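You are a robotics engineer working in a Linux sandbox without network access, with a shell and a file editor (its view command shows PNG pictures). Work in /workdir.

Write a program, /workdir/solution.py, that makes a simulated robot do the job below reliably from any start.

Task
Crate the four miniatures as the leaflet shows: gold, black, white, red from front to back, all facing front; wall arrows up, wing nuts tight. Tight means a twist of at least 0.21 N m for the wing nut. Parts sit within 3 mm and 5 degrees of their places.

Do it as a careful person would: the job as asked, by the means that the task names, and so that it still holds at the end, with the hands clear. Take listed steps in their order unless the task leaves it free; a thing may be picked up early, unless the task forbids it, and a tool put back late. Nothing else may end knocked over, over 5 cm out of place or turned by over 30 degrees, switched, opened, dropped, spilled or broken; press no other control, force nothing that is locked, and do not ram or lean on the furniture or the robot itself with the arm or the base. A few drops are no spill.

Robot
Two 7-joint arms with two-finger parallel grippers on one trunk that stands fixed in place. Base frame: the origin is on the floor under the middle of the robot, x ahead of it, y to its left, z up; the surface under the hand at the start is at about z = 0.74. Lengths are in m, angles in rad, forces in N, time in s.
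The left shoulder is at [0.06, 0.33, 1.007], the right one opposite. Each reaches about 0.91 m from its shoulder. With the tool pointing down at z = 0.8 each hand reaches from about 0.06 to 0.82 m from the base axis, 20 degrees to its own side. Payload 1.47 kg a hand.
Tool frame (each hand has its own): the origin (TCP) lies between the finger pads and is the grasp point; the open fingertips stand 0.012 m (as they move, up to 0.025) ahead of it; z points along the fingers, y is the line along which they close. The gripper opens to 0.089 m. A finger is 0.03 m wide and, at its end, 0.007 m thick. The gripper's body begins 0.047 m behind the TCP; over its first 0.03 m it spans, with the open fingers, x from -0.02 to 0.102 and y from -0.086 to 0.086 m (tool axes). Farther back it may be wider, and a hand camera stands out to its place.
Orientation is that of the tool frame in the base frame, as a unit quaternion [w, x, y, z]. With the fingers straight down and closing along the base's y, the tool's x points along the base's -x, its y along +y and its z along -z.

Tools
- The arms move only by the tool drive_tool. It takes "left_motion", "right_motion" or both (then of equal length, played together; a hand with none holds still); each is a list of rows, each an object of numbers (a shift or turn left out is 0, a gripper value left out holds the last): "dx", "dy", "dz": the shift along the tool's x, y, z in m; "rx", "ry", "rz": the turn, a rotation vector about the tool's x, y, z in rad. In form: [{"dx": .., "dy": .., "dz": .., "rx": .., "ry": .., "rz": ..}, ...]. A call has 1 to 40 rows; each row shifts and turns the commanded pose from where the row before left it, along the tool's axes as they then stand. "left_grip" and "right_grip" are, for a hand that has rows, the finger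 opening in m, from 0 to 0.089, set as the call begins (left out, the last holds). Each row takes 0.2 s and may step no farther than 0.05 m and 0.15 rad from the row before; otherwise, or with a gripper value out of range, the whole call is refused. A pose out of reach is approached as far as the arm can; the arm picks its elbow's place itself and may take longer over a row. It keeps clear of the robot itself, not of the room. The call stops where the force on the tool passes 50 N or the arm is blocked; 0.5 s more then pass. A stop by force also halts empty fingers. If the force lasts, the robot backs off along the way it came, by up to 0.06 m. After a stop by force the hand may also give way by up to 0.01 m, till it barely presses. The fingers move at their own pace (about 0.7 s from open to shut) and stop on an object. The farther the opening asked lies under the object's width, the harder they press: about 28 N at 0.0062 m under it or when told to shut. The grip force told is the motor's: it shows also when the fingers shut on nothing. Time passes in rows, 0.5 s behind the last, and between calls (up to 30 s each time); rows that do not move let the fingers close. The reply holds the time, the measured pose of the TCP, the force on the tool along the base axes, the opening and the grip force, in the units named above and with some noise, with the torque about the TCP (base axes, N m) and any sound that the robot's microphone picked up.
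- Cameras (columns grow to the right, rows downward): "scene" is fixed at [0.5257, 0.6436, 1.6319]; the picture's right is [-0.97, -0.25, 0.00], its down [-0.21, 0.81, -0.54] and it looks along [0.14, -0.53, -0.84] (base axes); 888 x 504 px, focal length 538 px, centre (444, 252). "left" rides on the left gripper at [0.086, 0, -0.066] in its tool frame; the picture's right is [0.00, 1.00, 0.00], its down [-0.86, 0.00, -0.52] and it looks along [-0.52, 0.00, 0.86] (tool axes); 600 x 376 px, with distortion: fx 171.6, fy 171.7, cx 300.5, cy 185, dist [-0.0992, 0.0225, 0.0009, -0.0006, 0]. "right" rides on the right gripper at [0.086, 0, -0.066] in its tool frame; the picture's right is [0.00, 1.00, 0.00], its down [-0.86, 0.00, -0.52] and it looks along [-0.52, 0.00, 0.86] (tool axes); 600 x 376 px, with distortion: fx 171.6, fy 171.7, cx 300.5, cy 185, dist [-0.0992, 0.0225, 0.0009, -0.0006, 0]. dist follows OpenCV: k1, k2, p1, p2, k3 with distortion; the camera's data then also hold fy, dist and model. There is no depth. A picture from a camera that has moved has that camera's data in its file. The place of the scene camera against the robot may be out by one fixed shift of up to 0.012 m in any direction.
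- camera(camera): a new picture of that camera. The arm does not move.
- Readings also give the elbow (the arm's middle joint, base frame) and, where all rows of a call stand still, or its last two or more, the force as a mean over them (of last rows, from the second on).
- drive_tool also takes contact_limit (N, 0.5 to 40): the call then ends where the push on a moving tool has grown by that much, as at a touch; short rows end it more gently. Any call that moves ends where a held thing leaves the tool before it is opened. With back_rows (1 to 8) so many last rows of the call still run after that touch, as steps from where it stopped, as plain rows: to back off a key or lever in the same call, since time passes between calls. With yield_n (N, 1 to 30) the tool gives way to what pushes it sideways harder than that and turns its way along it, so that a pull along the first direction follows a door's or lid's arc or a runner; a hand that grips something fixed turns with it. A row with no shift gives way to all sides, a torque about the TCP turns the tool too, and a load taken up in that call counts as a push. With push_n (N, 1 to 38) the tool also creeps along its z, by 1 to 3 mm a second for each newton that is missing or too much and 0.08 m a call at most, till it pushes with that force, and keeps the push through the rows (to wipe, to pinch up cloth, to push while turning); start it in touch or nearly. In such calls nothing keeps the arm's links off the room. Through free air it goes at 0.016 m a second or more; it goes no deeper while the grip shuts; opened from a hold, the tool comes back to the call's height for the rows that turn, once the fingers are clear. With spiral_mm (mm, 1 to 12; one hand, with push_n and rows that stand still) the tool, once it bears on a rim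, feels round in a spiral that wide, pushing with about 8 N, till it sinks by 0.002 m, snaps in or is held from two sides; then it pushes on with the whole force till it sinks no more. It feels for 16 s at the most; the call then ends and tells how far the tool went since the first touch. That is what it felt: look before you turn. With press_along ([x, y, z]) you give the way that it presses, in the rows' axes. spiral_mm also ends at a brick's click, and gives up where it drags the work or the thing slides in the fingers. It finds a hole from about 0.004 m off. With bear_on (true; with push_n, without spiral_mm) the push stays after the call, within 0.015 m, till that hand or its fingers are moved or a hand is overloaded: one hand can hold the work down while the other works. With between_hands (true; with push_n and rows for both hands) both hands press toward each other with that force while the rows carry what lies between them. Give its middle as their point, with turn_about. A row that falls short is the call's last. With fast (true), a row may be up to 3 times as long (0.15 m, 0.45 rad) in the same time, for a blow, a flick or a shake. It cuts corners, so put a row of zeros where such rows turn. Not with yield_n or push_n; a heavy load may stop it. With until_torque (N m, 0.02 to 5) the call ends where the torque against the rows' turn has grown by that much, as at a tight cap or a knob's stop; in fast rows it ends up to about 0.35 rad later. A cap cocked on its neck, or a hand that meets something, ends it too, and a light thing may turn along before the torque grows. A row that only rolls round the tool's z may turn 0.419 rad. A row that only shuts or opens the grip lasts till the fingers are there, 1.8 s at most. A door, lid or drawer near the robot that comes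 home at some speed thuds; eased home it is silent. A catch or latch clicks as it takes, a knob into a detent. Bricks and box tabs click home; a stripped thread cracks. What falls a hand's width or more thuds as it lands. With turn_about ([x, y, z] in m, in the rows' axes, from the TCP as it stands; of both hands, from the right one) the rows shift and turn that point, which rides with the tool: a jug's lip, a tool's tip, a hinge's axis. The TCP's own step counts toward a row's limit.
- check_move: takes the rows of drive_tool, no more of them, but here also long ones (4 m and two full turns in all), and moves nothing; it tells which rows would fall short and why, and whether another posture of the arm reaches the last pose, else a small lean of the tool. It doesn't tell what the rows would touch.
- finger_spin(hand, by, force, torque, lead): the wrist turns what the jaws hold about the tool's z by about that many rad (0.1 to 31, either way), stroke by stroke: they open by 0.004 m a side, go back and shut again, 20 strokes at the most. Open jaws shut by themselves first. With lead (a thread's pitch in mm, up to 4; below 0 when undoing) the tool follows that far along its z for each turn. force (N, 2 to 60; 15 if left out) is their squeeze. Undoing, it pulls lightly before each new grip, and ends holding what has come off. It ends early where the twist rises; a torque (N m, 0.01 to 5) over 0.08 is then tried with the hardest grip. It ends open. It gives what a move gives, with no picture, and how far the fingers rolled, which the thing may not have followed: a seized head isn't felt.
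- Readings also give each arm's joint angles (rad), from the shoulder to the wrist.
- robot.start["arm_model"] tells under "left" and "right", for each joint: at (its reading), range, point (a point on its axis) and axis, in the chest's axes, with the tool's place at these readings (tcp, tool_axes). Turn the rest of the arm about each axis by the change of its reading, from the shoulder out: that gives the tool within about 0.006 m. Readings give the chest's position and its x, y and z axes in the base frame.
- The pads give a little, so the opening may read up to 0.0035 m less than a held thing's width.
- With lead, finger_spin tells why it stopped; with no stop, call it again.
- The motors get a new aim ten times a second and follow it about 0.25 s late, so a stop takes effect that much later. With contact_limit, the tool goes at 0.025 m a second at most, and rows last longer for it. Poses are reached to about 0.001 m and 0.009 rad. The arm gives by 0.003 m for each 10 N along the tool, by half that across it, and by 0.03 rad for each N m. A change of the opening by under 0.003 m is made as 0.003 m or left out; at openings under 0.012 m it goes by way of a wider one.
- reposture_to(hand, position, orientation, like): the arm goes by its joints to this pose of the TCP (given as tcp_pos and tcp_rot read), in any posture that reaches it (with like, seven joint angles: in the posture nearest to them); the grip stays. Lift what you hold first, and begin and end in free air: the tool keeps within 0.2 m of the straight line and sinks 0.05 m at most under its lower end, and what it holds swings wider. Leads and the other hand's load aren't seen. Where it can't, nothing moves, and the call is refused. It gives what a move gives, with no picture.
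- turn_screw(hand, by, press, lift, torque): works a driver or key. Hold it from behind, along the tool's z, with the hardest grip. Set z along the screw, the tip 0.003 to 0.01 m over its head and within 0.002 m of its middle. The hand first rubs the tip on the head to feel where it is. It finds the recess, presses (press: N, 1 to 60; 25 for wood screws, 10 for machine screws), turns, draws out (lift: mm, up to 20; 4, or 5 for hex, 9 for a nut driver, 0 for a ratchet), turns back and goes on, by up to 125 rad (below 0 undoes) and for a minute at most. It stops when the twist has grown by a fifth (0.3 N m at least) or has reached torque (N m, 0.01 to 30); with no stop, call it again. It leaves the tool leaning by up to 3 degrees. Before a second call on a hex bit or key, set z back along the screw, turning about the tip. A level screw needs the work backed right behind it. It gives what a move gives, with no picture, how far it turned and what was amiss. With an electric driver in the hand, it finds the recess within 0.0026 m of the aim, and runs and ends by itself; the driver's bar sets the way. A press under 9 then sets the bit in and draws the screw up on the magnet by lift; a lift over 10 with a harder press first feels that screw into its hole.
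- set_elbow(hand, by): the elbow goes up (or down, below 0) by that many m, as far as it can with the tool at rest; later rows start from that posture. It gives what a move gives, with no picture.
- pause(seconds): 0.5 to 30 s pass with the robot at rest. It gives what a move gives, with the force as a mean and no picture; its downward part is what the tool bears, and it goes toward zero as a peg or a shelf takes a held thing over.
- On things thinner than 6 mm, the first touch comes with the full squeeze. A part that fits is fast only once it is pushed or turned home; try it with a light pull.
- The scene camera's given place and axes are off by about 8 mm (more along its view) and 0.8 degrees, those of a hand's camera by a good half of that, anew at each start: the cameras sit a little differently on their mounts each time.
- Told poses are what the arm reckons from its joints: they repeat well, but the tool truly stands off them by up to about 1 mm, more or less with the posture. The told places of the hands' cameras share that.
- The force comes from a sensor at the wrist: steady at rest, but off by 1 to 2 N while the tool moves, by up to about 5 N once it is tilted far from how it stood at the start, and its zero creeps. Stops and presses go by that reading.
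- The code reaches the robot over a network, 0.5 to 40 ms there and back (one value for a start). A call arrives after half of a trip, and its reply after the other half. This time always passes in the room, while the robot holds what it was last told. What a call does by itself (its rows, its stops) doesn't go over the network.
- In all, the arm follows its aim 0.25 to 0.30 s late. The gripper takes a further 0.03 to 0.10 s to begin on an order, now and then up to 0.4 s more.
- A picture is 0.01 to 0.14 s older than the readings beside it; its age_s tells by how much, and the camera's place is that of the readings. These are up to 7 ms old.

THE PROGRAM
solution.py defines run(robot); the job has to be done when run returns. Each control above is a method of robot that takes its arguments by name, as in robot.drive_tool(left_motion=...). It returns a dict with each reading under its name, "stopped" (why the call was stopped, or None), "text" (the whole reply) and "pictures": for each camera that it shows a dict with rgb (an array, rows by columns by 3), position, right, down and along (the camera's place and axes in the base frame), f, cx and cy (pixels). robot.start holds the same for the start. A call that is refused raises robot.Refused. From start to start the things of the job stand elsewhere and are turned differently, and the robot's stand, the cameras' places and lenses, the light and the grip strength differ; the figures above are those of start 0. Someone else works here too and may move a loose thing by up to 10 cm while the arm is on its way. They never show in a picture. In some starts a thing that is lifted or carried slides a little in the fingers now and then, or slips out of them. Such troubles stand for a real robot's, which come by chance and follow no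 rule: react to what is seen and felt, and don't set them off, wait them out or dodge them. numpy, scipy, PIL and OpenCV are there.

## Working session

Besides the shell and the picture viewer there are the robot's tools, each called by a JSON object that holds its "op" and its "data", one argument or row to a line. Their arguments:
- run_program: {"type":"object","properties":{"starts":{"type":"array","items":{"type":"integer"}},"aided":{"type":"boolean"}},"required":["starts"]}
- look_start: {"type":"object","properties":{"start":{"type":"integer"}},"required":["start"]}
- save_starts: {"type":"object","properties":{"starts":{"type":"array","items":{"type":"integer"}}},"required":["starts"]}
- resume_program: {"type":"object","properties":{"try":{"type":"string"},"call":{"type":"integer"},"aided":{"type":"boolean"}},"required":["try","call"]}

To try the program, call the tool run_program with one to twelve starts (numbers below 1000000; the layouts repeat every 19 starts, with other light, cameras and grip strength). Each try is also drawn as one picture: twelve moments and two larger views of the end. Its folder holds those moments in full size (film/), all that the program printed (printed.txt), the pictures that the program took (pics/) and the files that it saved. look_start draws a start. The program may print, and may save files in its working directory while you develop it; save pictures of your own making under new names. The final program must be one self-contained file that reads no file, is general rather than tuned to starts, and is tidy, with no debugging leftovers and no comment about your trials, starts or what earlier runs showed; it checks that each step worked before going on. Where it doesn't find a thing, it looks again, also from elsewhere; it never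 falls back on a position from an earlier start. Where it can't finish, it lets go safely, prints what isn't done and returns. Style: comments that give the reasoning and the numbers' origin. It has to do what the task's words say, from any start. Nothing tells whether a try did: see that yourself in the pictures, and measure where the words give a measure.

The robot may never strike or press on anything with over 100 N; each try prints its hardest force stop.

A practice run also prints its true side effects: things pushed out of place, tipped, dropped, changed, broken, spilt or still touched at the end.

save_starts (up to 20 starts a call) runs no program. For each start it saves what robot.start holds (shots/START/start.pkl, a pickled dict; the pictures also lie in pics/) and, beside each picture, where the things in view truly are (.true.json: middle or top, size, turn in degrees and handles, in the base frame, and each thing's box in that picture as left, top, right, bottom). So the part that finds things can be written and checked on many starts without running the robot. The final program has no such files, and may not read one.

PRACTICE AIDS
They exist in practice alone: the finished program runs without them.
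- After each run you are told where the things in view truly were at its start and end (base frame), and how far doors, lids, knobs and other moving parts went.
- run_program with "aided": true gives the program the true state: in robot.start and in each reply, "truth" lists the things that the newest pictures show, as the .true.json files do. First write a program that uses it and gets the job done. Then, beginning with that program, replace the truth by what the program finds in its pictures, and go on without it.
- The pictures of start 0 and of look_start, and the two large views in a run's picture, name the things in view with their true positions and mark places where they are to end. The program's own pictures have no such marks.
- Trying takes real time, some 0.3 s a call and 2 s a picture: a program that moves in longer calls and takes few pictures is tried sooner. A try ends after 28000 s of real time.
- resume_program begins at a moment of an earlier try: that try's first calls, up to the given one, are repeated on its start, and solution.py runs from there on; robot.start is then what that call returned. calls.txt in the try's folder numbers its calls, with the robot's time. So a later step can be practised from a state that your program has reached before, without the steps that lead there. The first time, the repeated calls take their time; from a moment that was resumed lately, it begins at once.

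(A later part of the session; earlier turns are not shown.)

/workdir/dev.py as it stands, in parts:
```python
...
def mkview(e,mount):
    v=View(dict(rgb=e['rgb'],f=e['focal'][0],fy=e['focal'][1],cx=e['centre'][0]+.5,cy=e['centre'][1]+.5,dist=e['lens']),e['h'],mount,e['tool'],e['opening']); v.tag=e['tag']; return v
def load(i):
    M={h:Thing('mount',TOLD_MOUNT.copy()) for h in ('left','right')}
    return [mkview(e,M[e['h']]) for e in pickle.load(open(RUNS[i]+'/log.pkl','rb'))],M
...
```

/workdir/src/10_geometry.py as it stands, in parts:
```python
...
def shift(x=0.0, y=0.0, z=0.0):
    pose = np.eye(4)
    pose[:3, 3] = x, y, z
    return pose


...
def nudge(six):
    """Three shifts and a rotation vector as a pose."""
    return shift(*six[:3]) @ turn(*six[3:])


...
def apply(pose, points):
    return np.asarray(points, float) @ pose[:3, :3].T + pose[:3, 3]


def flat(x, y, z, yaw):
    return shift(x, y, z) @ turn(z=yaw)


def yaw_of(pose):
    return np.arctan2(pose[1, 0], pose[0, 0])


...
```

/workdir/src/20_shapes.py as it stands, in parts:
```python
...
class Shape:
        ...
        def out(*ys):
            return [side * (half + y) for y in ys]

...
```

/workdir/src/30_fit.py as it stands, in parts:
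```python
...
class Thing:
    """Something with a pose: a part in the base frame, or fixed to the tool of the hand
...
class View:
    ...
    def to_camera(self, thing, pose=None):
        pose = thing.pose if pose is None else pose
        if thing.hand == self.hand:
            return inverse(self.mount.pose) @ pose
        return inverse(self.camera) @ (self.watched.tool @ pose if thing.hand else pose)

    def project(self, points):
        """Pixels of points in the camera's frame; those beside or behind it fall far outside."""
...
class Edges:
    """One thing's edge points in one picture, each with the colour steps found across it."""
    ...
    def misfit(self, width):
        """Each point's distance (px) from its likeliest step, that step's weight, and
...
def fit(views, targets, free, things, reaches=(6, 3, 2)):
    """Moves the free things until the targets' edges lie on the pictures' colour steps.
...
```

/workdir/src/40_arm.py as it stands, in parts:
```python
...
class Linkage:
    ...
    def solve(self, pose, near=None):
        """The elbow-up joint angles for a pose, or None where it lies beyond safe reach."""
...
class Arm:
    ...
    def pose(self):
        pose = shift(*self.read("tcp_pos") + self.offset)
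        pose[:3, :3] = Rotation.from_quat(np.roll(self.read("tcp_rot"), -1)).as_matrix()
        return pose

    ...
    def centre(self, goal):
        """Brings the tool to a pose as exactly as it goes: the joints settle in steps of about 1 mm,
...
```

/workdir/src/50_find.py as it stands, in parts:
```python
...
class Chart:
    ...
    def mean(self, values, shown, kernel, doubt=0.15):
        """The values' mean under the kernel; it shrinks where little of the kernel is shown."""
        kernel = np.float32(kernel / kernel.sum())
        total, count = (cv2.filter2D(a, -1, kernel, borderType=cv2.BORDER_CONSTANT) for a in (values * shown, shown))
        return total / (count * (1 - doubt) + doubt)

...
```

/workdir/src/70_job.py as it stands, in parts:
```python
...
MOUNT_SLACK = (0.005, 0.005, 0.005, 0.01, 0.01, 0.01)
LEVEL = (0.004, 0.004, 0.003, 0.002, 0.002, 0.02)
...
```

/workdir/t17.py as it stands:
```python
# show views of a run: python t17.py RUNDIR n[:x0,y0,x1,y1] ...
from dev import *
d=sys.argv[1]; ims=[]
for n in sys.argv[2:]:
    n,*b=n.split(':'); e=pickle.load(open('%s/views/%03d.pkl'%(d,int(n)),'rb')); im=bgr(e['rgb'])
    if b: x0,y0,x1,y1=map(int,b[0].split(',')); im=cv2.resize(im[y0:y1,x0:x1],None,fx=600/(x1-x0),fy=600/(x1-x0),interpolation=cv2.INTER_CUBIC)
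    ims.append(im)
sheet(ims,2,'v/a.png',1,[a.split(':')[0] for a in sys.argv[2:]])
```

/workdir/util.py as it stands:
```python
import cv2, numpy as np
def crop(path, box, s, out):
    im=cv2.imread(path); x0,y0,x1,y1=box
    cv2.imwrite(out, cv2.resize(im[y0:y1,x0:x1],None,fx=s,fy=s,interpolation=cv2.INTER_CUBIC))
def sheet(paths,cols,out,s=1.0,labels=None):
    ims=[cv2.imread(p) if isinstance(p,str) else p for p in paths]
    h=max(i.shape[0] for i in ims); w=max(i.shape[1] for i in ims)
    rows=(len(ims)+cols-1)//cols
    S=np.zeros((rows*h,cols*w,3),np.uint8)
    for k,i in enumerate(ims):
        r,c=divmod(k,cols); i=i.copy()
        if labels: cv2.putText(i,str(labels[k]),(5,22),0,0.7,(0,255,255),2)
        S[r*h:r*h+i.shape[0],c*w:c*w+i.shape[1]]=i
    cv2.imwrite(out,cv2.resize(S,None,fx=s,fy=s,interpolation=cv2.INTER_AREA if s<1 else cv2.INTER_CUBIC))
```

```bash
cd /workdir && cat > lg.sh <<'E'
#!/bin/bash
# lg.sh RUN PATTERN N [width]: log from first match on
awk "/$2/{f=1} f" runs/$1/log.txt | sed 's/cpu *[0-9.]*//; s/array//g; s/  */ /g; s/stopped in row/STOP/' | cut -c1-${4:-150} | head -${3:-30}
E
chmod +x lg.sh; ./lg.sh 022_start51 "MOVE miniature" 14; echo; ./lg.sh 022_start53 "MOVE black" 44; echo; ./lg.sh 022_start43 "MOVE black" 44
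```

```text
 190.4 MOVE miniature red left cost 0.0 lean 0 open 0.027 0.027 11 9 from [436.87 268.95 792.79]
 198.8 confirm 0.78 163 [-0.27 -0.57 0.51 5.52 -0.8 -3.45] views [31]
 204.6 down [ 0.12 -0.65 -0.2 0.21 -2.28 -2.27] [ 0.2 -0.1 0.1] None q3 -0.04
 205.5 shut 12.7 [ 0.4 -0.2 0. ] 28.1
 207.0 TROUBLE the miniature has left the fingers ['STOP 6 (left hand): the held thing left the tool; the commanded pose is now the measured one', Non
 216.3 SOUGHT miniature [436.04 269.26 793.3 ] [([356.66, 269.42, 792.68]), ([516.57, 269.18, 792.9 ]), ([596.36, 269.44, 793. ])] [32, 33, 34]
 216.3 TROUBLE no miniature is left to be found [None, None] [0.0, 0.0321]
 216.3 TROUBLE no miniature is left to be found [None, None] [0.0, 0.0321]
 216.3 TROUBLE no miniature is left to be found [None, None] [0.0, 0.0321]
 216.3 TROUBLE no miniature is left to be found [None, None] [0.0, 0.0321]
 220.0 SAVE end

 49.7 MOVE black comb None left cost 0.0 lean 0 open 0.040 0.040 11 10 from [442.32 -49.35 759.08]
 71.9 confirm 0.78 335 [-0.15 0.18 0.16 0.67 0.79 -2.37] views [16]
 77.7 down [ 0.66 0.25 -0.23 -0.89 2.52 -2.61] [0.3 0.3 0.4] None q3 0.05
 78.7 shut 16.6 [0.4 0.1 0.5] 21.9
 91.6 watch True [-0.17 -0.11 0.05]
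 91.6 crate 0.69 3443 0 [-0.51 0.39 0.57 0.78 3.23 -0.2 ] views [17, 18]
 91.6 black comb 0.78 171 [ -0.91 0.13 -0.39 0.37 -14.46 0.36]
 96.3 crate 0.68 2402 0 [-0.31 -0.25 -0.01 -0.16 2.67 1.63] views [19, 20]
 96.3 black comb 0.71 310 [-0.43 0.01 -1.08 -0.23 -7.26 -0.84]
 101.3 stop [ 0.34 -0.1 -0. ] [0.1 0.1 0.7]
 101.3 lowered [ 0.34 -0.1 -0. ] [0.1 0.1 0.7] q3 0.00
 101.3 feel (0, 0)
 102.3 open [0.8 0.4 0.4]
 106.8 crate 0.70 3668 0 [-0.09 0.22 0.75 1.05 3.59 -2.06] views [21, 22]
 106.8 black comb 0.74 548 [ 0.7 39.62 21.95 -12.86 -11.45 -2.12]
 106.8 PLACED black comb off 0.6 mm 1.0 deg [585.68 126.03 782.35]
 106.8 SAVE step0
 106.8 MOVE black comb None left cost 6.0 lean 45 open 0.032 0.032 5 10 from [ 331.03 -142.44 750.17]
 118.4 confirm 0.75 434 [ 0.8 -1.33 -3.51 -31.03 -5.33 -0.32] views [23]
 121.9 down [-5.77 0.26 -6.13 3.22 -3.02 3.35] [0. 0.6 0.2] STOP 9 (left hand): the force on the tool changed by as much as was asked; the commanded p
 123.9 TROUBLE the black comb is not where it should be [None, None] [0.0314, 0.089]
 133.3 missing {'black comb': 1}
 146.5 missing {'black comb': 1}
 153.1 missing {'black comb': 1}
 153.1 SOUGHT black comb [ 334.56 -141.59 750.96] [] [24, 25, 26]
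 153.1 TROUBLE no black comb is left to be found [None, None] [0.032, 0.089]
 153.1 TROUBLE no black comb is left to be found [None, None] [0.032, 0.089]
 153.1 TROUBLE no black comb is left to be found [None, None] [0.032, 0.089]
 153.1 TROUBLE no black comb is left to be found [None, None] [0.032, 0.089]
 157.0 SAVE end

 74.3 MOVE black comb None left cost 6.0 lean 45 open 0.032 0.032 11 10 from [356.54 2.29 761.11]
 86.5 confirm 0.83 408 [-0.23 -0.09 0.57 -1.33 -0.71 -2.19] views [20]
 92.1 down [-0.71 -0.24 -1.29 -0.27 5.36 -0.1 ] [ 0.4 -0.2 1.3] STOP 8 (left hand): the force on the tool changed by as much as was asked; the command
 93.3 shut 15.2 [ 0. -0.4 0.4] 27.0
 106.3 watch True [-0.2 -0.14 0.08]
 106.3 crate 0.76 2902 0 [-0.19 0.41 0.21 -0.07 1.34 -0.61] views [21, 22]
 106.3 black comb 0.46 271 [ 0.85 0.14 1.52 2.88 2.63 -0.61]
 110.9 crate 0.66 2279 0 [-0.7 0.88 -0.16 2.85 1.29 0.26] views [23, 24]
 110.9 black comb 0.44 408 [ 0.85 0.14 1.52 2.88 2.63 -0.61]
 115.2 stop [ 0.47 -0.28 0.01] [0.1 0.5 0.6]
 115.2 lowered [ 0.47 -0.28 0.01] [0.1 0.5 0.6] q3 0.02
 115.2 feel (0, 0)
 116.4 open [0.2 0.4 2.3]
 120.9 crate 0.77 2624 0 [ 0.56 -0.67 -0.02 -0.4 1.11 -0.09] views [25, 26]
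 120.9 black comb 0.24 554 [ 0.6 39.78 22.01 -3.96 -2.04 3139.17]
 120.9 PLACED black comb off 0.6 mm 0.2 deg [486.03 125.28 783.26]
 120.9 SAVE step0
 120.9 MOVE black comb None left cost 0.2 lean 10 open 0.040 0.040 5 10 from [ 244.47 -308.04 757. ]
 130.2 confirm 0.80 333 [ 0.24 -0.36 0.81 -6.25 0.62 2.07] views [27]
 135.9 down [-0.53 -0.39 -0.08 3.78 -2.33 -0.69] [ 0.2 -0.1 0.4] None q3 0.01
 137.1 shut 16.4 [ 0.4 -0.1 0.5] 28.2
 147.3 watch True [ 0.02 -0.2 0.05]
 147.3 crate 0.77 3287 0 [-0.17 -0.68 -0.32 0.32 0.33 -0.69] views [28, 29]
 147.3 black comb 0.74 174 [ 0.44 0.03 1. 0.3 -21.62 0.2 ]
 152.2 crate 0.73 2494 0 [-0.43 0.16 -0.33 0.53 1.92 0.61] views [30, 31]
 152.2 black comb 0.75 446 [ 0.57 0.23 0.48 1.03 -10.7 0.98]
 161.4 stop [0.55 0.21 0.78] [-0.5 0.2 0.6]
 161.4 lowered [0.55 0.21 0.78] [-0.5 0.2 0.6] q3 -0.02
 161.4 feel (0, 0)
 162.4 open [0. 0. 0.6]
 166.9 crate 0.76 3540 0 [ 0.4 -0.03 -0.2 -0.3 0.01 -0.09] views [32, 33]
 166.9 black comb 0.76 701 [ 0.64 -39.67 21.8 1.05 -6.77 3140.24]
 166.9 PLACED black comb off 0.7 mm 0.3 deg [486.09 45.18 783. ]
 166.9 SAVE step1
 166.9 PULL 0.0
 166.9 MOVE miniature red left cost 0.0 lean 0 open 0.027 0.027 11 9 from [388.12 270.42 792.89]
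 178.2 confirm 0.78 130 [ 0.01 -0.2 0.54 6.06 0.51 1.89] views [34]
 183.9 down [ 0.4 -0.25 0.28 -2.63 -0.57 1.13] [ 0.3 -0.4 0.4] None q3 -0.02
 184.9 shut 12.9 [ 0.1 -0.3 0.4] 28.0
 196.8 watch True [-0.13 -0.16 0.05]
 196.8 crate 0.78 3117 0 [ 0.33 0.54 -0.23 1.92 -0.43 0.5 ] views [35, 36]
 196.8 miniature 0.83 154 [-0.38 0.18 -0.28 -0.15 -2.82 0.7 ]
 200.9 crate 0.77 2646 0 [-0.15 0.23 -0.46 0.82 0.34 -0.33] views [37, 38]
 200.9 miniature 0.72 308 [-0.44 -0.04 -0.12 -1.11 -2.29 3.68]
```

```bash
cd /workdir && python t17.py runs/022_start53 23 24 25 26 && cp v/a.png v/b.png && python t17.py runs/022_start43 20:150,60,450,300 22:150,60,450,300 24:150,60,450,300 26:150,60,450,300; cat runs/022_start53/calls.txt | sed -n 58,68p; grep -h "left the tool" runs/022_*/log.txt | cut -c1-100
```

```text
58 108.6 s drive_tool
59 109.6 s reposture_to
60 113.8 s reposture_to
61 115.5 s reposture_to
62 117.0 s reposture_to
63 118.4 s drive_tool
64 118.4 s camera
65 119.7 s drive_tool
66 121.9 s drive_tool
67 123.9 s drive_tool
68 126.5 s reposture_to
 207.0 cpu 23.7 TROUBLE the miniature has left the fingers ['stopped in row 6 (left hand): the held 
1170.3 cpu124.8 TROUBLE the batten has left the fingers ['stopped in row 8 (left hand): the held thi
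```

View /workdir/v/b.png

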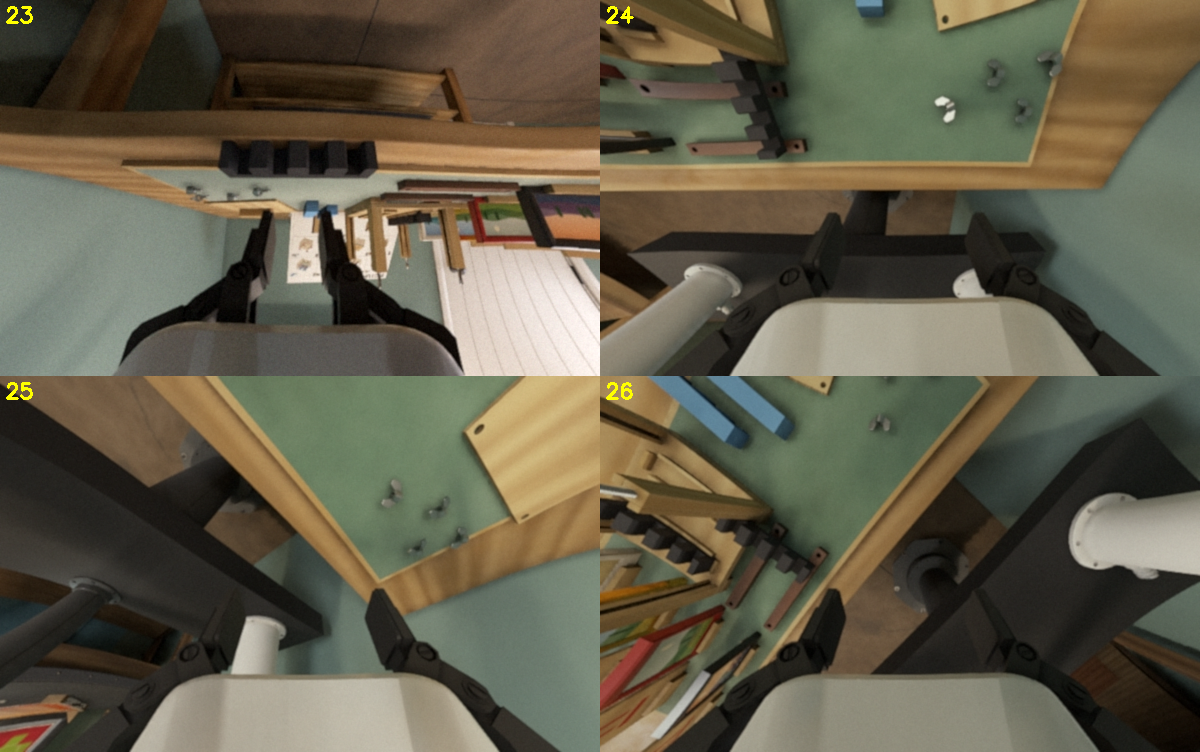

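View /workdir/v/a.png

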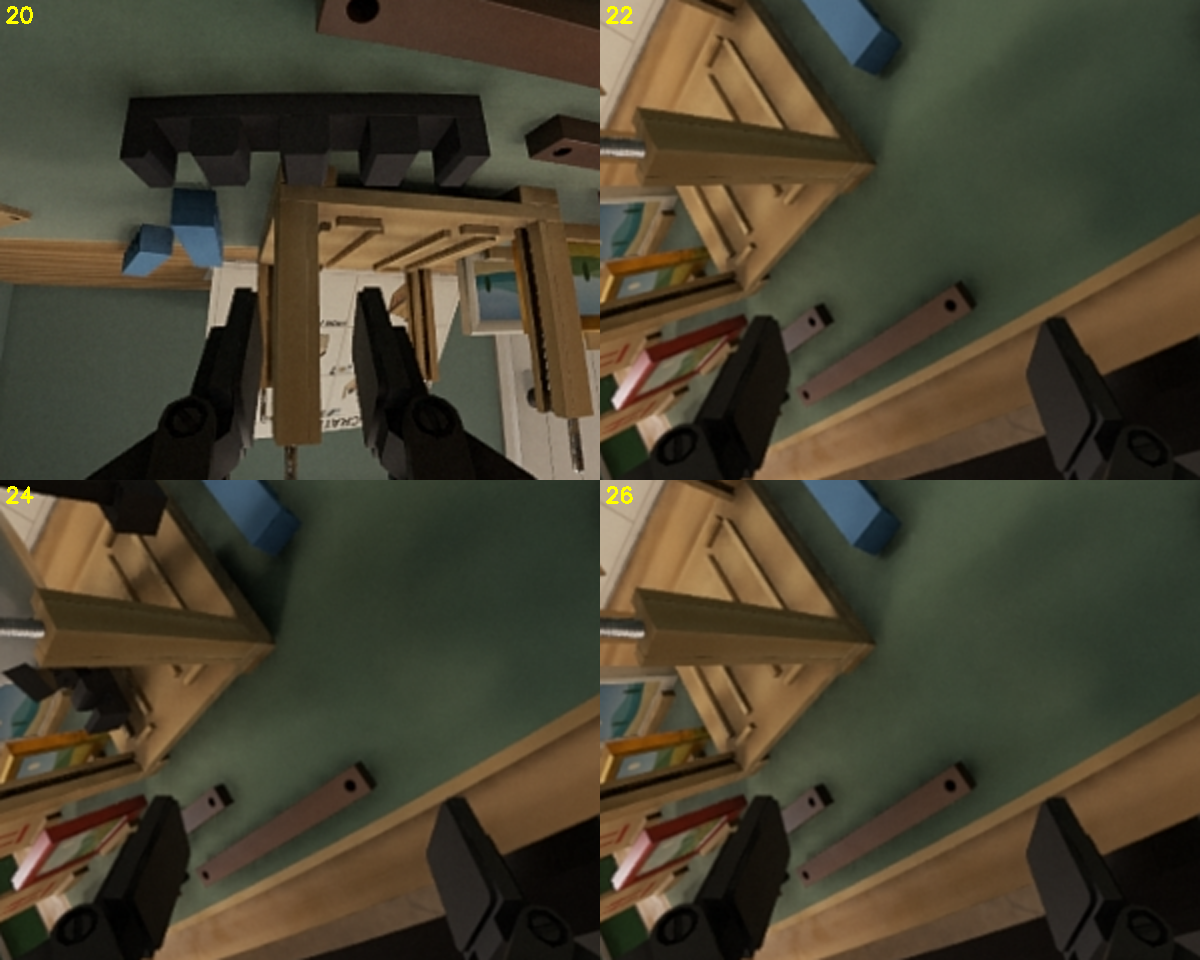

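```bash
cd /workdir && sed -n 40,70p dev.py; cat t14.py | head -20; cat > t23.py <<'E'
from dev import *
def loadrun(d,name='survey',upto=None):
    s=pickle.load(open(d+'/%s.pkl'%name,'rb')); M={h:Thing('mount',s['mounts'][h][0]) for h in s['mounts']}
    for h in M: M[h].colour=s['mounts'][h][1]
    T=[]
    for e in s['things']:
        t=Thing(e['kind'],e['pose']); t.hand,t.colour,t.seat=e['hand'],e['colour'],e['seat']; T.append(t)
    def view(n):
        e=pickle.load(open('%s/views/%03d.pkl'%(d,n),'rb')); v=mkview(e,M[e['h']]); v.n=n; return v
    return s,M,T,view
if __name__=='__main__':
  for d in sorted(glob.glob('runs/022_*')):
    s,M,T,view=loadrun(d); V=[view(n) for n in range(2,14)]
    B,C=[[t for t in T if t.kind==k][0] for k in('board','crate')]
    z0=B.pose[2,3]; out=[]
    for h in ('left','right'):
        W=[v for v in V if v.hand==h]; f0=W[0].focal.copy(); P=[t.pose for t in T]+[M[h].pose]; row=[]
        for k in (0.99,1,1.01):
            for t,p in zip(T+[M[h]],P): t.pose=p
            for v in W: v.focal=f0*k
            sup=fit(W,[C,B]+[v.gripper for v in W],{C:LEVEL,B:LEVEL,M[h]:MOUNT_SLACK},T,(3,2,2))
            row+=['%.1f/%.1f %.3f'%(B.pose[2,3]*1e3-749,C.pose[2,3]*1e3-749,(sup[0][0]+sup[1][0])/2)]
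        for t,p in zip(T+[M[h]],P): t.pose=p
        out.append(h[0]+' f%.1f '%f0[0]+' | '.join(row))
    print(d[-2:],'%.1f'%(z0*1e3-749),*out)
E
python t23.py
```

```text
    M={h:Thing('mount',TOLD_MOUNT.copy()) for h in ('left','right')}
    return [mkview(e,M[e['h']]) for e in pickle.load(open(RUNS[i]+'/log.pkl','rb'))],M
def truth(i):
    T={}
    for f in glob.glob('/workdir/shots/%d/pics/*.true.json'%i):
        for t in json.load(open(f))['things']: T[(t['name'],tuple(t['centre']))]=t
    return list(T.values())
def true_board(i):
    g=[t for t in truth(i) if t['name'].startswith('gold')][0]; return flat(g['centre'][0]-.04,g['centre'][1]-.185,.749,0)
from dev import *
class R: pass
def mkarms(i):
    r=R(); r.start=pickle.load(open('shots/%d/start.pkl'%i,'rb')); return [Arm(r,h) for h in('left','right')]
if __name__=='__main__':
  for a in mkarms(0):
    L=a.linkage; print(a.hand,'park',a.park,'hand',L.hand,L.points,L.range.T)
    for lean in(0,30,60):
      for z in (.8,1.):
        for r in np.arange(.9,.5,-.005):
            T=pointing_down((.06+r,L.shoulder[1],z),0,lean*DEG); L.stretch=2
            if L.solve(T) is not None: print(lean,z,round(r,3),np.linalg.norm(T[:3,3]-L.hand*T[:3,2]-L.shoulder)); break
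    break
  print([ (k,len(holds(k))) for k in GRIPS],len(gripper_shape(.03).skin),{k:len(s.skin) for k,s in SHAPES.items()})
39 -2.4 l f171.6 0.2/-0.3 0.817 | -1.9/-1.8 0.826 | -3.4/-2.4 0.824 r f171.6 -0.4/-1.6 0.815 | -2.5/-3.0 0.825 | -4.7/-4.4 0.811
40 -1.5 l f171.6 1.3/0.6 0.661 | -1.1/-1.2 0.663 | -3.2/-2.9 0.662 r f171.6 -0.6/-1.1 0.649 | -2.0/-2.0 0.656 | -4.8/-4.3 0.644
42 -0.4 l f171.6 2.0/0.9 0.794 | -0.4/-0.6 0.805 | -1.7/-2.1 0.791 r f171.6 1.9/1.0 0.755 | -0.2/-0.5 0.763 | -2.4/-1.9 0.752
43 -0.8 l f171.6 2.3/1.3 0.771 | 0.0/-0.2 0.779 | -4.0/-3.5 0.775 r f171.6 0.1/-0.6 0.772 | -1.7/-1.7 0.780 | -3.5/-2.7 0.774
44 -1.0 l f171.6 1.8/1.1 0.781 | -0.6/-0.8 0.788 | -4.5/-3.7 0.788 r f171.6 0.3/-0.6 0.782 | -1.4/-1.6 0.785 | -3.3/-2.9 0.773
45 -2.2 l f171.6 0.8/0.8 0.762 | -3.0/-2.3 0.768 | -4.6/-4.0 0.761 r f171.6 0.6/-0.7 0.813 | -1.2/-1.7 0.823 | -2.9/-2.8 0.814
47 -1.4 l f171.6 1.6/1.0 0.767 | -0.9/-0.8 0.778 | -3.3/-2.4 0.775 r f171.6 0.2/-0.6 0.763 | -1.5/-1.6 0.768 | -3.5/-2.8 0.753
48 -3.2 l f171.6 -2.3/-2.3 0.772 | -4.5/-4.0 0.781 | -6.6/-5.2 0.781 r f171.6 -0.7/-1.7 0.751 | -2.7/-3.0 0.743 | -5.0/-4.4 0.728
49 -2.6 l f171.6 0.1/-0.5 0.776 | -2.0/-2.0 0.784 | -3.8/-2.9 0.781 r f171.6 -0.5/-1.3 0.722 | -2.8/-2.7 0.733 | -4.9/-4.1 0.729
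51 -1.1 l f171.6 1.3/0.8 0.796 | -1.1/-1.1 0.805 | -3.7/-3.8 0.795 r f171.6 1.1/0.2 0.792 | -1.1/-1.3 0.801 | -3.4/-2.7 0.789
52 -2.5 l f171.6 0.1/0.1 0.745 | -2.1/-1.5 0.754 | -2.8/-2.6 0.743 r f171.6 -1.1/-1.7 0.697 | -3.1/-3.0 0.704 | -4.8/-3.8 0.695
53 -2.7 l f171.6 0.5/0.4 0.703 | -3.0/-2.5 0.708 | -5.3/-4.0 0.712 r f171.6 -0.6/-1.3 0.720 | -2.4/-2.5 0.728 | -4.3/-3.5 0.721
```

```bash
cd /workdir && cat > t24.py <<'E'
from t23 import *
def cal(W,mount,targets,T,keys,things_free=()):
    f0,c0,l0,m0=W[0].focal.copy(),W[0].centre.copy(),W[0].lens.copy(),mount.pose
    P0=[t.pose for t in things_free]
    def setp(p):
        mount.pose=m0@nudge(p[:6]*1e-3)
        for v in W: v.focal=f0*(1+p[6]*1e-3); v.centre=c0+p[7:9]*.1; v.lens=l0+np.r_[p[9]*1e-3,0,0,0,0]
        for k,t in enumerate(things_free): t.pose=P0[k]@nudge(np.r_[p[10+3*k:12+3*k],0,0,0,p[12+3*k]]*1e-3)
    p=np.zeros(10+3*len(things_free)); use=list(range(6))+keys+list(range(10,len(p)))
    for reach in (3,2,2):
        setp(p); G=[Edges(v,t,T,reach) for v in W for t in targets if t.kind!='gripper' or t is v.gripper]; G=[g for g in G if len(g.points)]
        for w in (1.5,1,.8):
            def acr(p):
                setp(p); return np.concatenate([((g.view.project(apply(g.view.to_camera(g.thing),g.points))-g.start)*g.normal).sum(1) for g in G])
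            a=acr(p); J=np.array([acr(p+np.eye(len(p))[k]*.1)-a for k in use]).T*10; setp(p)
            m=[g.misfit(w) for g in G]; e=np.concatenate([x[0] for x in m]); wt=np.concatenate([x[1] for x in m])
            p[use]-=np.linalg.solve(J.T@(J*wt[:,None])+1e-3*np.eye(len(use)),J.T@(e*wt))
    setp(p); return p,wt.mean()
for d in sorted(glob.glob('runs/022_*')):
    out=[]
    for h in ('left','right'):
        s,M,T,view=loadrun(d); W=[v for v in [view(n) for n in range(2,14)] if v.hand==h]
        B,C=[[t for t in T if t.kind==k][0] for k in('board','crate')]
        dz=.749-B.pose[2,3]
        for t in T: t.pose=shift(z=dz)@t.pose
        for t in (B,C): t.pose=flat(*t.pose[:2,3],.749,yaw_of(t.pose))
        m0=M[h].pose; M[h].pose=shift(z=-dz)@m0
        p,w=cal(W,M[h],[B,C],T,[6,7,8,9],[B,C])
        dm=(M[h].pose[:3,3]-m0[:3,3])*1e3
        # where the fingers then appear, relative to the model
        g=Thing('gripper',np.eye(4),W[0].gripper.shape); g.hand=h
        for v in W: v.gripper=g
        fit(W,[g],{g:(.003,.003,.003,0,0,0)},T,(4,3,2))
        out.append('%s dm%s f%+.1f%% c%s k1%+.3f fing%s'%(h[0],dm.round(1),p[6]/10,(p[7:9]*.1).round(1),p[9]*1e-3,(g.pose[:3,3]*1e3).round(1)))
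    print(d[-2:],'%.1f'%(dz*1e3),*out)
E
python t24.py
```

```text
39 2.4 l dm[ 1.1 -0.5 -2.3] f+0.1% c[-0.3  0.1] k1-0.000 fing[ 0.7 -0.4 -0.9] r dm[ 0.8 -0.5 -3. ] f+0.1% c[-0.1  0.2] k1+0.000 fing[ 0.8 -0.3 -1.4]
40 1.5 l dm[ 1.  -0.4 -2.1] f+0.3% c[-0.5 -0. ] k1-0.000 fing[ 0.4 -0.2 -1.8] r dm[ 0.1 -0.6 -0.6] f-0.3% c[-0.5 -0.3] k1-0.000 fing[ 0.6  0.  -0.8]
42 0.4 l dm[ 0.5 -0.1 -1.1] f+0.2% c[-0.2 -0.1] k1-0.000 fing[ 0.5 -0.1 -0.9] r dm[ 0.5  0.1 -0.5] f+0.1% c[0.2 0.3] k1-0.000 fing[ 0.5  0.  -0.6]
43 0.8 l dm[ 1.  -0.4 -0.7] f+0.1% c[-0.6 -0.2] k1-0.001 fing[ 1.3 -0.3 -0.1] r dm[ 0.3 -0.1 -0.8] f+0.0% c[0.1 0.4] k1-0.001 fing[ 0.6  0.1 -1.7]
44 1.0 l dm[ 1.   0.  -1.9] f+0.3% c[-0.2  0.1] k1-0.000 fing[ 1.2  0.2 -1.4] r dm[-0.   0.6 -1. ] f-0.1% c[0.2 0.5] k1-0.000 fing[ 0.2  0.7 -1.4]
45 2.2 l dm[ 1.2  0.  -1.9] f+0.1% c[ 0.1 -0.4] k1-0.000 fing[ 1.1 -0.  -0.7] r dm[ 1.2 -0.  -3. ] f+0.2% c[-0.1  0.4] k1+0.000 fing[ 0.9  0.1 -1.6]
47 1.4 l dm[ 0.7 -0.2 -1.6] f+0.1% c[-0.4  0.4] k1-0.000 fing[ 0.8  0.2 -0. ] r dm[ 0.2 -0.1 -1. ] f-0.1% c[-0.1 -0.2] k1-0.000 fing[ 0.7 -0.3 -1.4]
48 3.2 l dm[ 2.3  0.  -3.3] f+0.3% c[-0.4 -0.8] k1-0.001 fing[ 2.7  0.1 -3.7] r dm[-0.2 -0.1 -3.1] f-0.2% c[-0.3  1.2] k1+0.000 fing[-0.2  0.3 -1.8]
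49 2.6 l dm[ 1.1  0.  -2.3] f+0.2% c[-0.  -0.4] k1-0.000 fing[ 0.8 -0.1 -1.3] r dm[ 0.6 -0.3 -2.4] f+0.0% c[-0.1 -0.4] k1-0.001 fing[ 0.6 -0.1 -1. ]
51 1.1 l dm[ 0.9 -0.4 -2.1] f+0.3% c[-0.4  0.5] k1+0.000 fing[ 1.2 -0.1 -1.8] r dm[ 0.6 -0.4 -1.1] f+0.0% c[-0.2  0.1] k1+0.000 fing[ 0.7 -0.3 -1.1]
52 2.5 l dm[ 0.7 -0.5 -2.2] f+0.1% c[-0.5  0.4] k1-0.000 fing[ 0.3 -0.4 -1.1] r dm[ 0.5 -0.3 -2.3] f-0.0% c[-0.3 -0. ] k1-0.000 fing[ 0.6 -0.1 -2.6]
53 2.7 l dm[ 1.  -0.2 -2.6] f+0.2% c[0.1 0.4] k1-0.000 fing[ 0.9 -0.1 -1.9] r dm[ 0.5  0.2 -3.4] f+0.1% c[0.1 0.5] k1-0.000 fing[ 0.6 -0.1 -2.8]
```

```bash
cd /workdir && ./lg.sh 022_start48 "MOVE batten" 40 | tail -24; echo; grep -n "TROUBLE\|SOUGHT\|ASIDE\|PLACED\|MOVE\|drag" runs/022_start52/log.txt | sed 's/cpu *[0-9.]*//; s/array//g; s/  */ /g' | cut -c1-140 | tail -42
```

```text
 843.5 crate 0.82 488 0 [-0.12 -0.46 0.18 -0.79 -0.43 3.4 ] views [126, 127]
 843.5 batten 0.81 305 [-0.53 -0.06 0.4 -2.38 3.7 -1.07]
 851.5 stop [0.04 0.35 1.17] [0.2 0. 0.6]
 851.5 lowered [0.04 0.35 1.17] [0.2 0. 0.6] q3 0.05
 851.5 feel (0, 0)
 852.4 open [ 0.2 0. -0.5]
 856.0 crate 0.77 546 0 [ 0.19 0.03 0.53 -0.59 -0.38 -1.21] views [128, 129]
 856.0 batten 0.83 362 [ -0.38 80.98 139.85 2.52 -69.21 3138.15]
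 856.0 PLACED batten off 0.9 mm 2.5 deg [535.29 115.74 892.01]
 856.0 SAVE step13
 856.0 MOVE batten None right cost 0.0 lean 0 open 0.023 0.032 5 5 from [303.21 110.04 748.08]
 865.4 confirm 0.75 119 [ -0.42 -1.41 3.16 47.97 -17.18 -9.1 ] views [130]
 871.4 down [ 0.85 0.3 -0.37 -2.89 -3.18 -4.52] [ 0.5 -0.1 -0.5] None q3 -0.03
 872.4 shut 14.1 [-5.2 -0.9 0.7] 27.8
 876.4 TROUBLE the batten has left the fingers [None, None] [0.0344, 0.0126]
 886.7 missing {'batten': 1}
 900.9 missing {'batten': 1}
 907.3 missing {'batten': 1}
 907.3 SOUGHT batten [303.68 109.36 751.6 ] [] [131, 132, 133]
 907.3 TROUBLE no batten is left to be found [None, None] [0.0344, 0.0126]
 907.3 TROUBLE no batten is left to be found [None, None] [0.0344, 0.0126]
 907.3 TROUBLE no batten is left to be found [None, None] [0.0344, 0.0126]
 907.3 TROUBLE no batten is left to be found [None, None] [0.0344, 0.0126]
 911.4 SAVE end

71: 241.1 PLACED miniature off 0.8 mm 0.9 deg [633.4 35.81 823.92]
73: 241.1 MOVE miniature white left cost 0.0 lean 0 open 0.027 0.022 11 9 from [646.11 220.32 791.59]
88: 291.6 PLACED miniature off 1.2 mm 0.4 deg [601.9 35.96 824.22]
90: 291.6 MOVE miniature black left cost 0.0 lean 0 open 0.027 0.022 11 9 from [406.23 219.93 791.43]
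105: 348.9 PLACED miniature off 1.4 mm 0.2 deg [568.98 35.07 824.48]
107: 348.9 MOVE miniature gold left cost 0.0 lean 0 open 0.027 0.022 11 9 from [566.42 219.87 791.54]
122: 400.9 PLACED miniature off 0.7 mm 0.4 deg [537.01 35.94 824.58]
124: 400.9 MOVE blue comb None right cost 0.0 lean 0 open 0.040 0.040 11 6 from [ 606.49 -100.1 758.61]
139: 449.2 PLACED blue comb off 0.6 mm 0.8 deg [583.77 75.45 866.79]
141: 449.2 MOVE blue comb None right cost 0.0 lean 0 open 0.040 0.040 11 6 from [ 606.52 -158.09 758.62]
156: 490.0 PLACED blue comb off 1.2 mm 1.1 deg [584.43 -4.19 867.1 ]
159: 490.0 MOVE wall None left cost 0.0 lean 0 open 0.019 0.019 8 9 from [406.02 384.94 802.41]
173: 547.5 PLACED wall off 1.2 mm 0.9 deg [508.9 35.72 823.78]
179: 564.1 dragged [-8.52 -0.88 -1.15 -0.7 -1.56 0.44] [-4.7 -0.3 1. ] [ 6.4 -0.6 0. ] [ 0.11 -0.08 0. ] 0.0048 None
181: 569.9 MOVE wall None left cost 0.0 lean 0 open 0.019 0.019 8 10 from [486.06 385.07 802.46]
195: 618.4 PLACED wall off 1.8 mm 0.3 deg [659.55 35.08 824.31]
197: 618.4 MOVE wall None left cost 0.0 lean 0 open 0.019 0.019 8 9 from [566.3 384.93 802.51]
211: 667.1 PLACED wall off 0.8 mm 1.0 deg [584.61 -40.13 824.62]
213: 667.1 MOVE wall None left cost 0.0 lean 0 open 0.019 0.019 5 9 from [646.41 385.18 802.56]
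227: 714.9 PLACED wall off 0.8 mm 0.7 deg [582.87 112.42 823.77]
229: 714.9 MOVE lid None right cost 0.0 lean 0 open 0.034 0.034 7 5 from [ 661.17 -336.16 759.72]
244: 761.5 PLACED lid off 1.9 mm 0.1 deg [583.41 34.18 895.95]
246: 761.5 MOVE batten None left cost 0.0 lean 0 open 0.032 0.032 11 5 from [396.13 34.8 752.46]
309: 943.7 TROUBLE the batten doesn't go in [None, None] [0.0181, 0.0344]
313: 962.7 MOVE batten None left cost 0.0 lean 0 open 0.032 0.032 11 5 from [397.33 35.82 751.91]
376:1136.9 TROUBLE the batten doesn't go in [None, None] [0.0181, 0.0344]
380:1155.6 MOVE batten None left cost 0.0 lean 0 open 0.032 0.032 11 5 from [397.71 35.61 753.5 ]
384:1170.3 TROUBLE the batten has left the fingers ['stopped in row 8 (left hand): the held thing left the tool; the commanded pose is now t
386:1180.6 SOUGHT batten [397.78 38.03 752.57] [([ 387.09, -174.51, 753.28]), ([388.17, 34.23, 755.24])] [173, 174, 175]
387:1180.6 MOVE batten None right cost 0.0 lean 0 open 0.032 0.032 11 6 from [ 387.09 -174.51 753.28]
402:1226.2 PLACED batten off 0.5 mm 4.0 deg [583.15 115.46 891.13]
405:1234.6 PLACED batten off 1.0 mm 1.1 deg [583.72 115.27 889.11]
407:1234.6 NO ASIDE batten [([388.17, 34.23, 755.24])]
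408:1234.6 TROUBLE no batten can be brought to its place [None, None] [0.0, 0.0318]
409:1234.6 NO ASIDE batten [([388.17, 34.23, 755.24])]
410:1234.6 TROUBLE no batten can be brought to its place [None, None] [0.0, 0.0318]
411:1234.6 NO ASIDE batten [([388.17, 34.23, 755.24])]
412:1234.6 TROUBLE no batten can be brought to its place [None, None] [0.0, 0.0318]
413:1234.6 NO ASIDE batten [([388.17, 34.23, 755.24])]
414:1234.6 TROUBLE no batten can be brought to its place [None, None] [0.0, 0.0318]
415:1234.6 NO ASIDE batten [([388.17, 34.23, 755.24])]
416:1234.6 TROUBLE no batten can be brought to its place [None, None] [0.0, 0.0318]
```

```bash
cd /workdir && ./lg.sh 022_start52 "MOVE batten" 34; sed -n 380,405p runs/022_start52/log.txt | sed 's/cpu *[0-9.]*//; s/array//g; s/  */ /g' | cut -c1-130 | grep -v "crate\|open"; python t17.py runs/022_start52 130 131 132 133 174 179
```

```text
 761.5 MOVE batten None left cost 0.0 lean 0 open 0.032 0.032 11 5 from [396.13 34.8 752.46]
 773.5 confirm 0.81 158 [ 1.45 -0.81 -0.26 -0.06 -0.06 0.78] views [110]
 779.4 down [-0.07 -0.26 -0.33 2.13 -0.1 1.75] [0. 0.2 2.4] None q3 0.01
 780.5 shut 18.1 [-0.6 -0.2 4.2] 28.0
 792.6 watch True [-0.14 -0.08 0.03]
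 792.6 crate 0.64 549 -6 [ 1.37 -0.45 0.13 -0.45 1.23 -12.58] views [111, 112]
 792.6 batten 0.75 304 [ 0.21 -0.12 0.41 -0.48 3.79 1.87]
 796.8 crate 0.64 613 -6 [ 1.21 0.59 0.6 -0.74 0.46 -5.34] views [113, 114]
 796.8 batten 0.71 304 [ 0.19 -0.12 0.12 -0.38 3.21 1.66]
 803.4 stop [ 0.62 -0.09 25.06] [0. 0.4 0.7]
 803.4 lowered [ 0.62 -0.09 25.06] [0. 0.4 0.7] q3 -0.02
 805.6 crate 0.63 616 -6 [-0.26 -0.14 1.02 -0.44 0.54 -0.54] views [115, 116]
 805.6 batten 0.71 304 [ 0.22 -0.1 0.28 0.11 2.33 2.06]
 815.6 stop [ 0.09 -0.13 24.75] [-0.2 0. 0.6]
 815.6 lowered [ 0.09 -0.13 24.75] [-0.2 0. 0.6] q3 -0.02
 817.9 crate 0.62 643 -6 [ 0.74 0.43 0.68 0.12 -0.42 -1.67] views [117, 118]
 817.9 batten 0.72 304 [ 0.25 -0.04 0.48 0.07 1.21 2.26]
 828.0 stop [ 0.13 -0.15 24.45] [ 0.3 -0.1 0.5]
 828.0 lowered [ 0.13 -0.15 24.45] [ 0.3 -0.1 0.5] q3 -0.02
 830.3 crate 0.62 615 -6 [-0.53 -0.23 0.67 -0.22 0.48 4.37] views [119, 120]
 830.3 batten 0.74 306 [ 0.28 -0.03 0.58 0.1 -0.24 2.38]
 835.6 stop [-0.91 -0.13 24.49] [-1.1 0.3 0.9]
 835.6 lowered [-0.91 -0.13 24.49] [-1.1 0.3 0.9] q3 -0.02
 837.9 crate 0.62 634 -6 [-0.05 -0.12 0.02 -0.28 0.41 -1.77] views [121, 122]
 837.9 batten 0.71 304 [ 0.21 -0.05 0.48 0.03 1.8 2.34]
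 848.0 stop [ 0.07 0.12 24.5 ] [ 0.3 -0.3 0.7]
 848.0 lowered [ 0.07 0.12 24.5 ] [ 0.3 -0.3 0.7] q3 -0.02
 850.2 crate 0.63 626 -6 [-1.1 -0.45 0.01 -0.05 0.2 3.44] views [123, 124]
 850.2 batten 0.74 307 [ 0.34 0.05 1.26 0.08 -2.74 2.85]
 860.4 stop [ 0.04 0.23 23.95] [-0.3 0. 0.5]
 860.4 lowered [ 0.04 0.23 23.95] [-0.3 0. 0.5] q3 -0.02
 862.6 crate 0.63 631 -6 [-0.53 -0.53 -0.07 -0.3 1.35 -0.1 ] views [125, 126]
 862.6 batten 0.73 307 [ 0.29 0.05 1.11 0.28 -1.82 2.42]
 868.1 stop [-0.14 -0.17 24.51] [0.2 0.2 1.3]
1159.8 confirm 0.81 158 [ 2.41 -0.08 -0.94 -0.08 0.26 2.6 ] views [172]
1165.5 down [ 0.46 0.76 -0.1 0.15 -1.47 1.16] [ 0. -0.2 0.9] None q3 0.01
1166.4 shut 18.1 [0.6 0.2 1.5] 27.8
1170.3 TROUBLE the batten has left the fingers ['stopped in row 8 (left hand): the held thing left the tool; the commanded pose is
1180.6 missing {'batten': 0}
1180.6 SOUGHT batten [397.78 38.03 752.57] [([ 387.09, -174.51, 753.28]), ([388.17, 34.23, 755.24])] [173, 174, 175]
1188.9 confirm 0.76 158 [ 1.02 0.17 -0.26 -0. -0.06 -1.04] views [176]
1194.6 down [-0.1 0.14 0.45 0. 2.74 -1.04] [-0.4 0.1 0.3] None q3 -0.01
1195.7 shut 18.1 [-0.8 0.3 0.5] 27.8
1206.8 watch True [-0.12 0.11 0.03]
1206.8 batten 0.74 312 [-0.07 -0.07 1.16 -1.7 -6.81 -0.28]
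1209.3 batten 0.79 304 [ 0.02 -0.17 0.94 -2.64 -8.19 0.97]
1221.6 stop [0.02 0.56 0.99] [ 0.7 -0.2 1.5]
1221.6 lowered [0.02 0.56 0.99] [ 0.7 -0.2 1.5] q3 0.06
1221.6 feel (0, 0)
1226.2 batten 0.84 360 [ -0.08 80.5 139.28 2.84 110.26 -3136.04]
1226.2 PLACED batten off 0.5 mm 4.0 deg [583.15 115.46 891.13]
1234.6 batten 0.71 308 [ -0.01 79.8 139.68 9.53 22.22 -3130.69]
1234.6 PLACED batten off 1.0 mm 1.1 deg [583.72 115.27 889.11]
```

View /workdir/v/a.png

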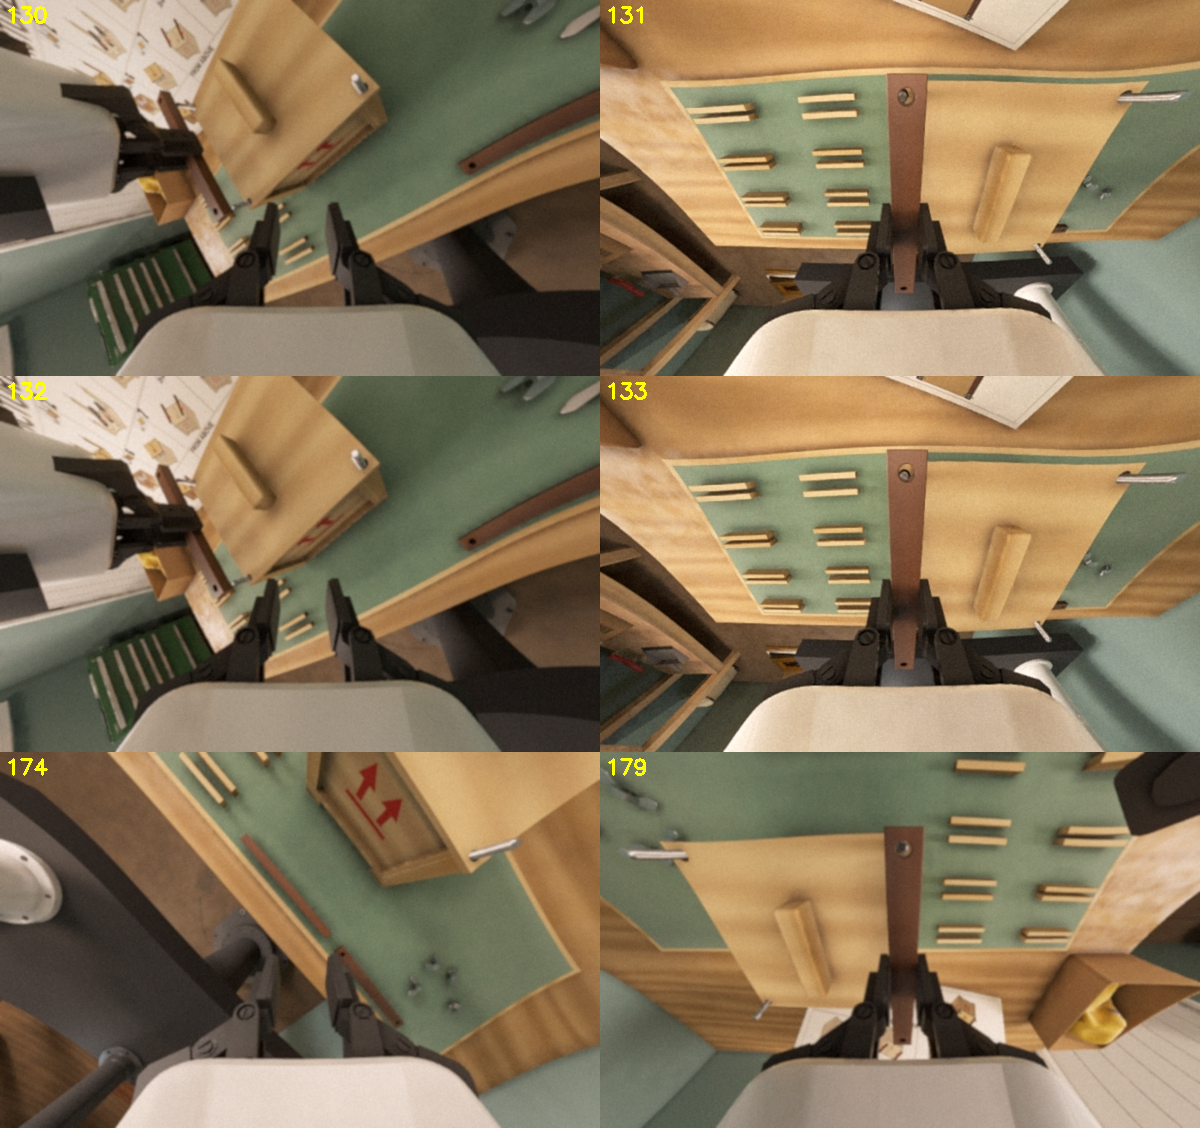

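```bash
cd /workdir && sed 's/cpu *[0-9.]*//; s/array//g; s/  */ /g' runs/022_start43/log.txt | awk '/MOVE miniature red/{f=1} f' | grep -v "crate\|watch\|lowered" | cut -c1-120 | sed -n '6,36p'; grep -h "feel\|PLACED\|started" runs/022_*/log.txt | awk '/feel/{f=$0; sub(/.*feel/,"",f); next} {k=$0; sub(/.*(PLACED|started)/,"",k); sub(/off.*|\[.*/,"",k); n[k]++; if(f!=" (0, 0)") m[k]++; f=" (0, 0)"} END{for(k in n) print k,n[k],m[k]}'; python t17.py runs/022_start47 143:250,140,350,220 157:230,90,370,200 146:250,140,350,220 164:230,90,370,200; cp v/a.png v/b.png;  python t17.py runs/022_start48 130 131
```

```text
 200.9 miniature 0.72 308 [-0.44 -0.04 -0.12 -1.11 -2.29 3.68]
 213.0 stop [ 0.08 -0.28 -0.26] [0. 0.3 1.2]
 213.0 feel (0, 0)
 214.0 open [0.2 0.1 0.5]
 218.3 miniature 0.66 291 [ 49.41 0.67 32.52 0.16 -15.54 -1566.29]
 218.3 PLACED miniature off 1.6 mm 0.8 deg [534.98 86.35 825.87]
 218.3 SAVE step2
 218.3 MOVE miniature white left cost 0.0 lean 0 open 0.027 0.022 11 9 from [307.29 270.44 792.72]
 228.3 confirm 0.77 135 [ 0.14 0.26 0.6 1.46 0.05 -2.72] views [41]
 234.2 down [ 0.46 -0.91 0.83 0.56 -2.45 -4.03] [0.2 0. 0.6] None q3 -0.01
 235.2 shut 13.3 [ 0.1 -0.2 0.6] 27.5
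 247.9 miniature 0.80 153 [-0.7 0.13 -0.61 -0.4 0.17 1.5 ]
 253.0 miniature 0.77 308 [-0.49 0.05 -0.77 0.09 1.94 2.36]
 265.3 stop [ 0.3 -0.14 -0.15] [-0.6 0.1 1.3]
 265.3 feel (0, 0)
 266.3 open [-0.1 0. 0.5]
 270.6 miniature 0.71 297 [ 17.77 2.4 30.89 10.1 -7.49 -1576.42]
 270.6 PLACED miniature off 2.9 mm 0.7 deg [502.87 87.69 823.77]
 283.1 miniature 0.70 367 [ 16.91 1.22 31.02 -28.89 -34.01 -1573.66]
 283.1 PLACED miniature off 3.3 mm 2.3 deg [502.42 88.01 824.04]
 283.1 TROUBLE the miniature sits badly [None, None] [0.0218, 0.0889]
 283.1 MOVE miniature white left cost 0.0 lean 0 open 0.022 0.022 9 9 from [502.42 88.01 824.04]
 288.5 confirm 0.79 140 [ 0.51 -0.2 0.8 -1.75 -0.81 0.71] views [50]
 292.0 down [ 1.11 -0.75 -9.77 7.04 5.48 -0.53] [0. 0. 1.] stopped in row 9 (left hand): the force on the tool changed b
 294.6 TROUBLE the miniature is not where it should be [None, None] [0.0218, 0.0889]
 303.7 SOUGHT miniature [502.3 87.58 824.86] [([467.46, 270.44, 793.07]), ([547.49, 270.7 , 793.25])] [51, 52, 53]
 303.7 MOVE miniature white left cost 0.0 lean 0 open 0.027 0.022 11 9 from [547.49 270.7 793.25]
 308.7 confirm 0.80 126 [0.58 0.45 0.31 5.27 0.49 3.71] views [54]
 314.6 down [ 0.52 -0.97 -0.02 -3.25 3.64 -0.55] [0.1 0. 0.5] None q3 -0.02
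 315.6 shut 12.9 [-0.2 0. 0.5] 28.1
 327.8 miniature 0.78 153 [-0.65 0.1 -0.14 -0.54 2.65 0.53]
 batten  11 
 wall  33 
  1 
 lid  9 
 black comb  23 1
 blue comb  14 
 miniature  35 
```

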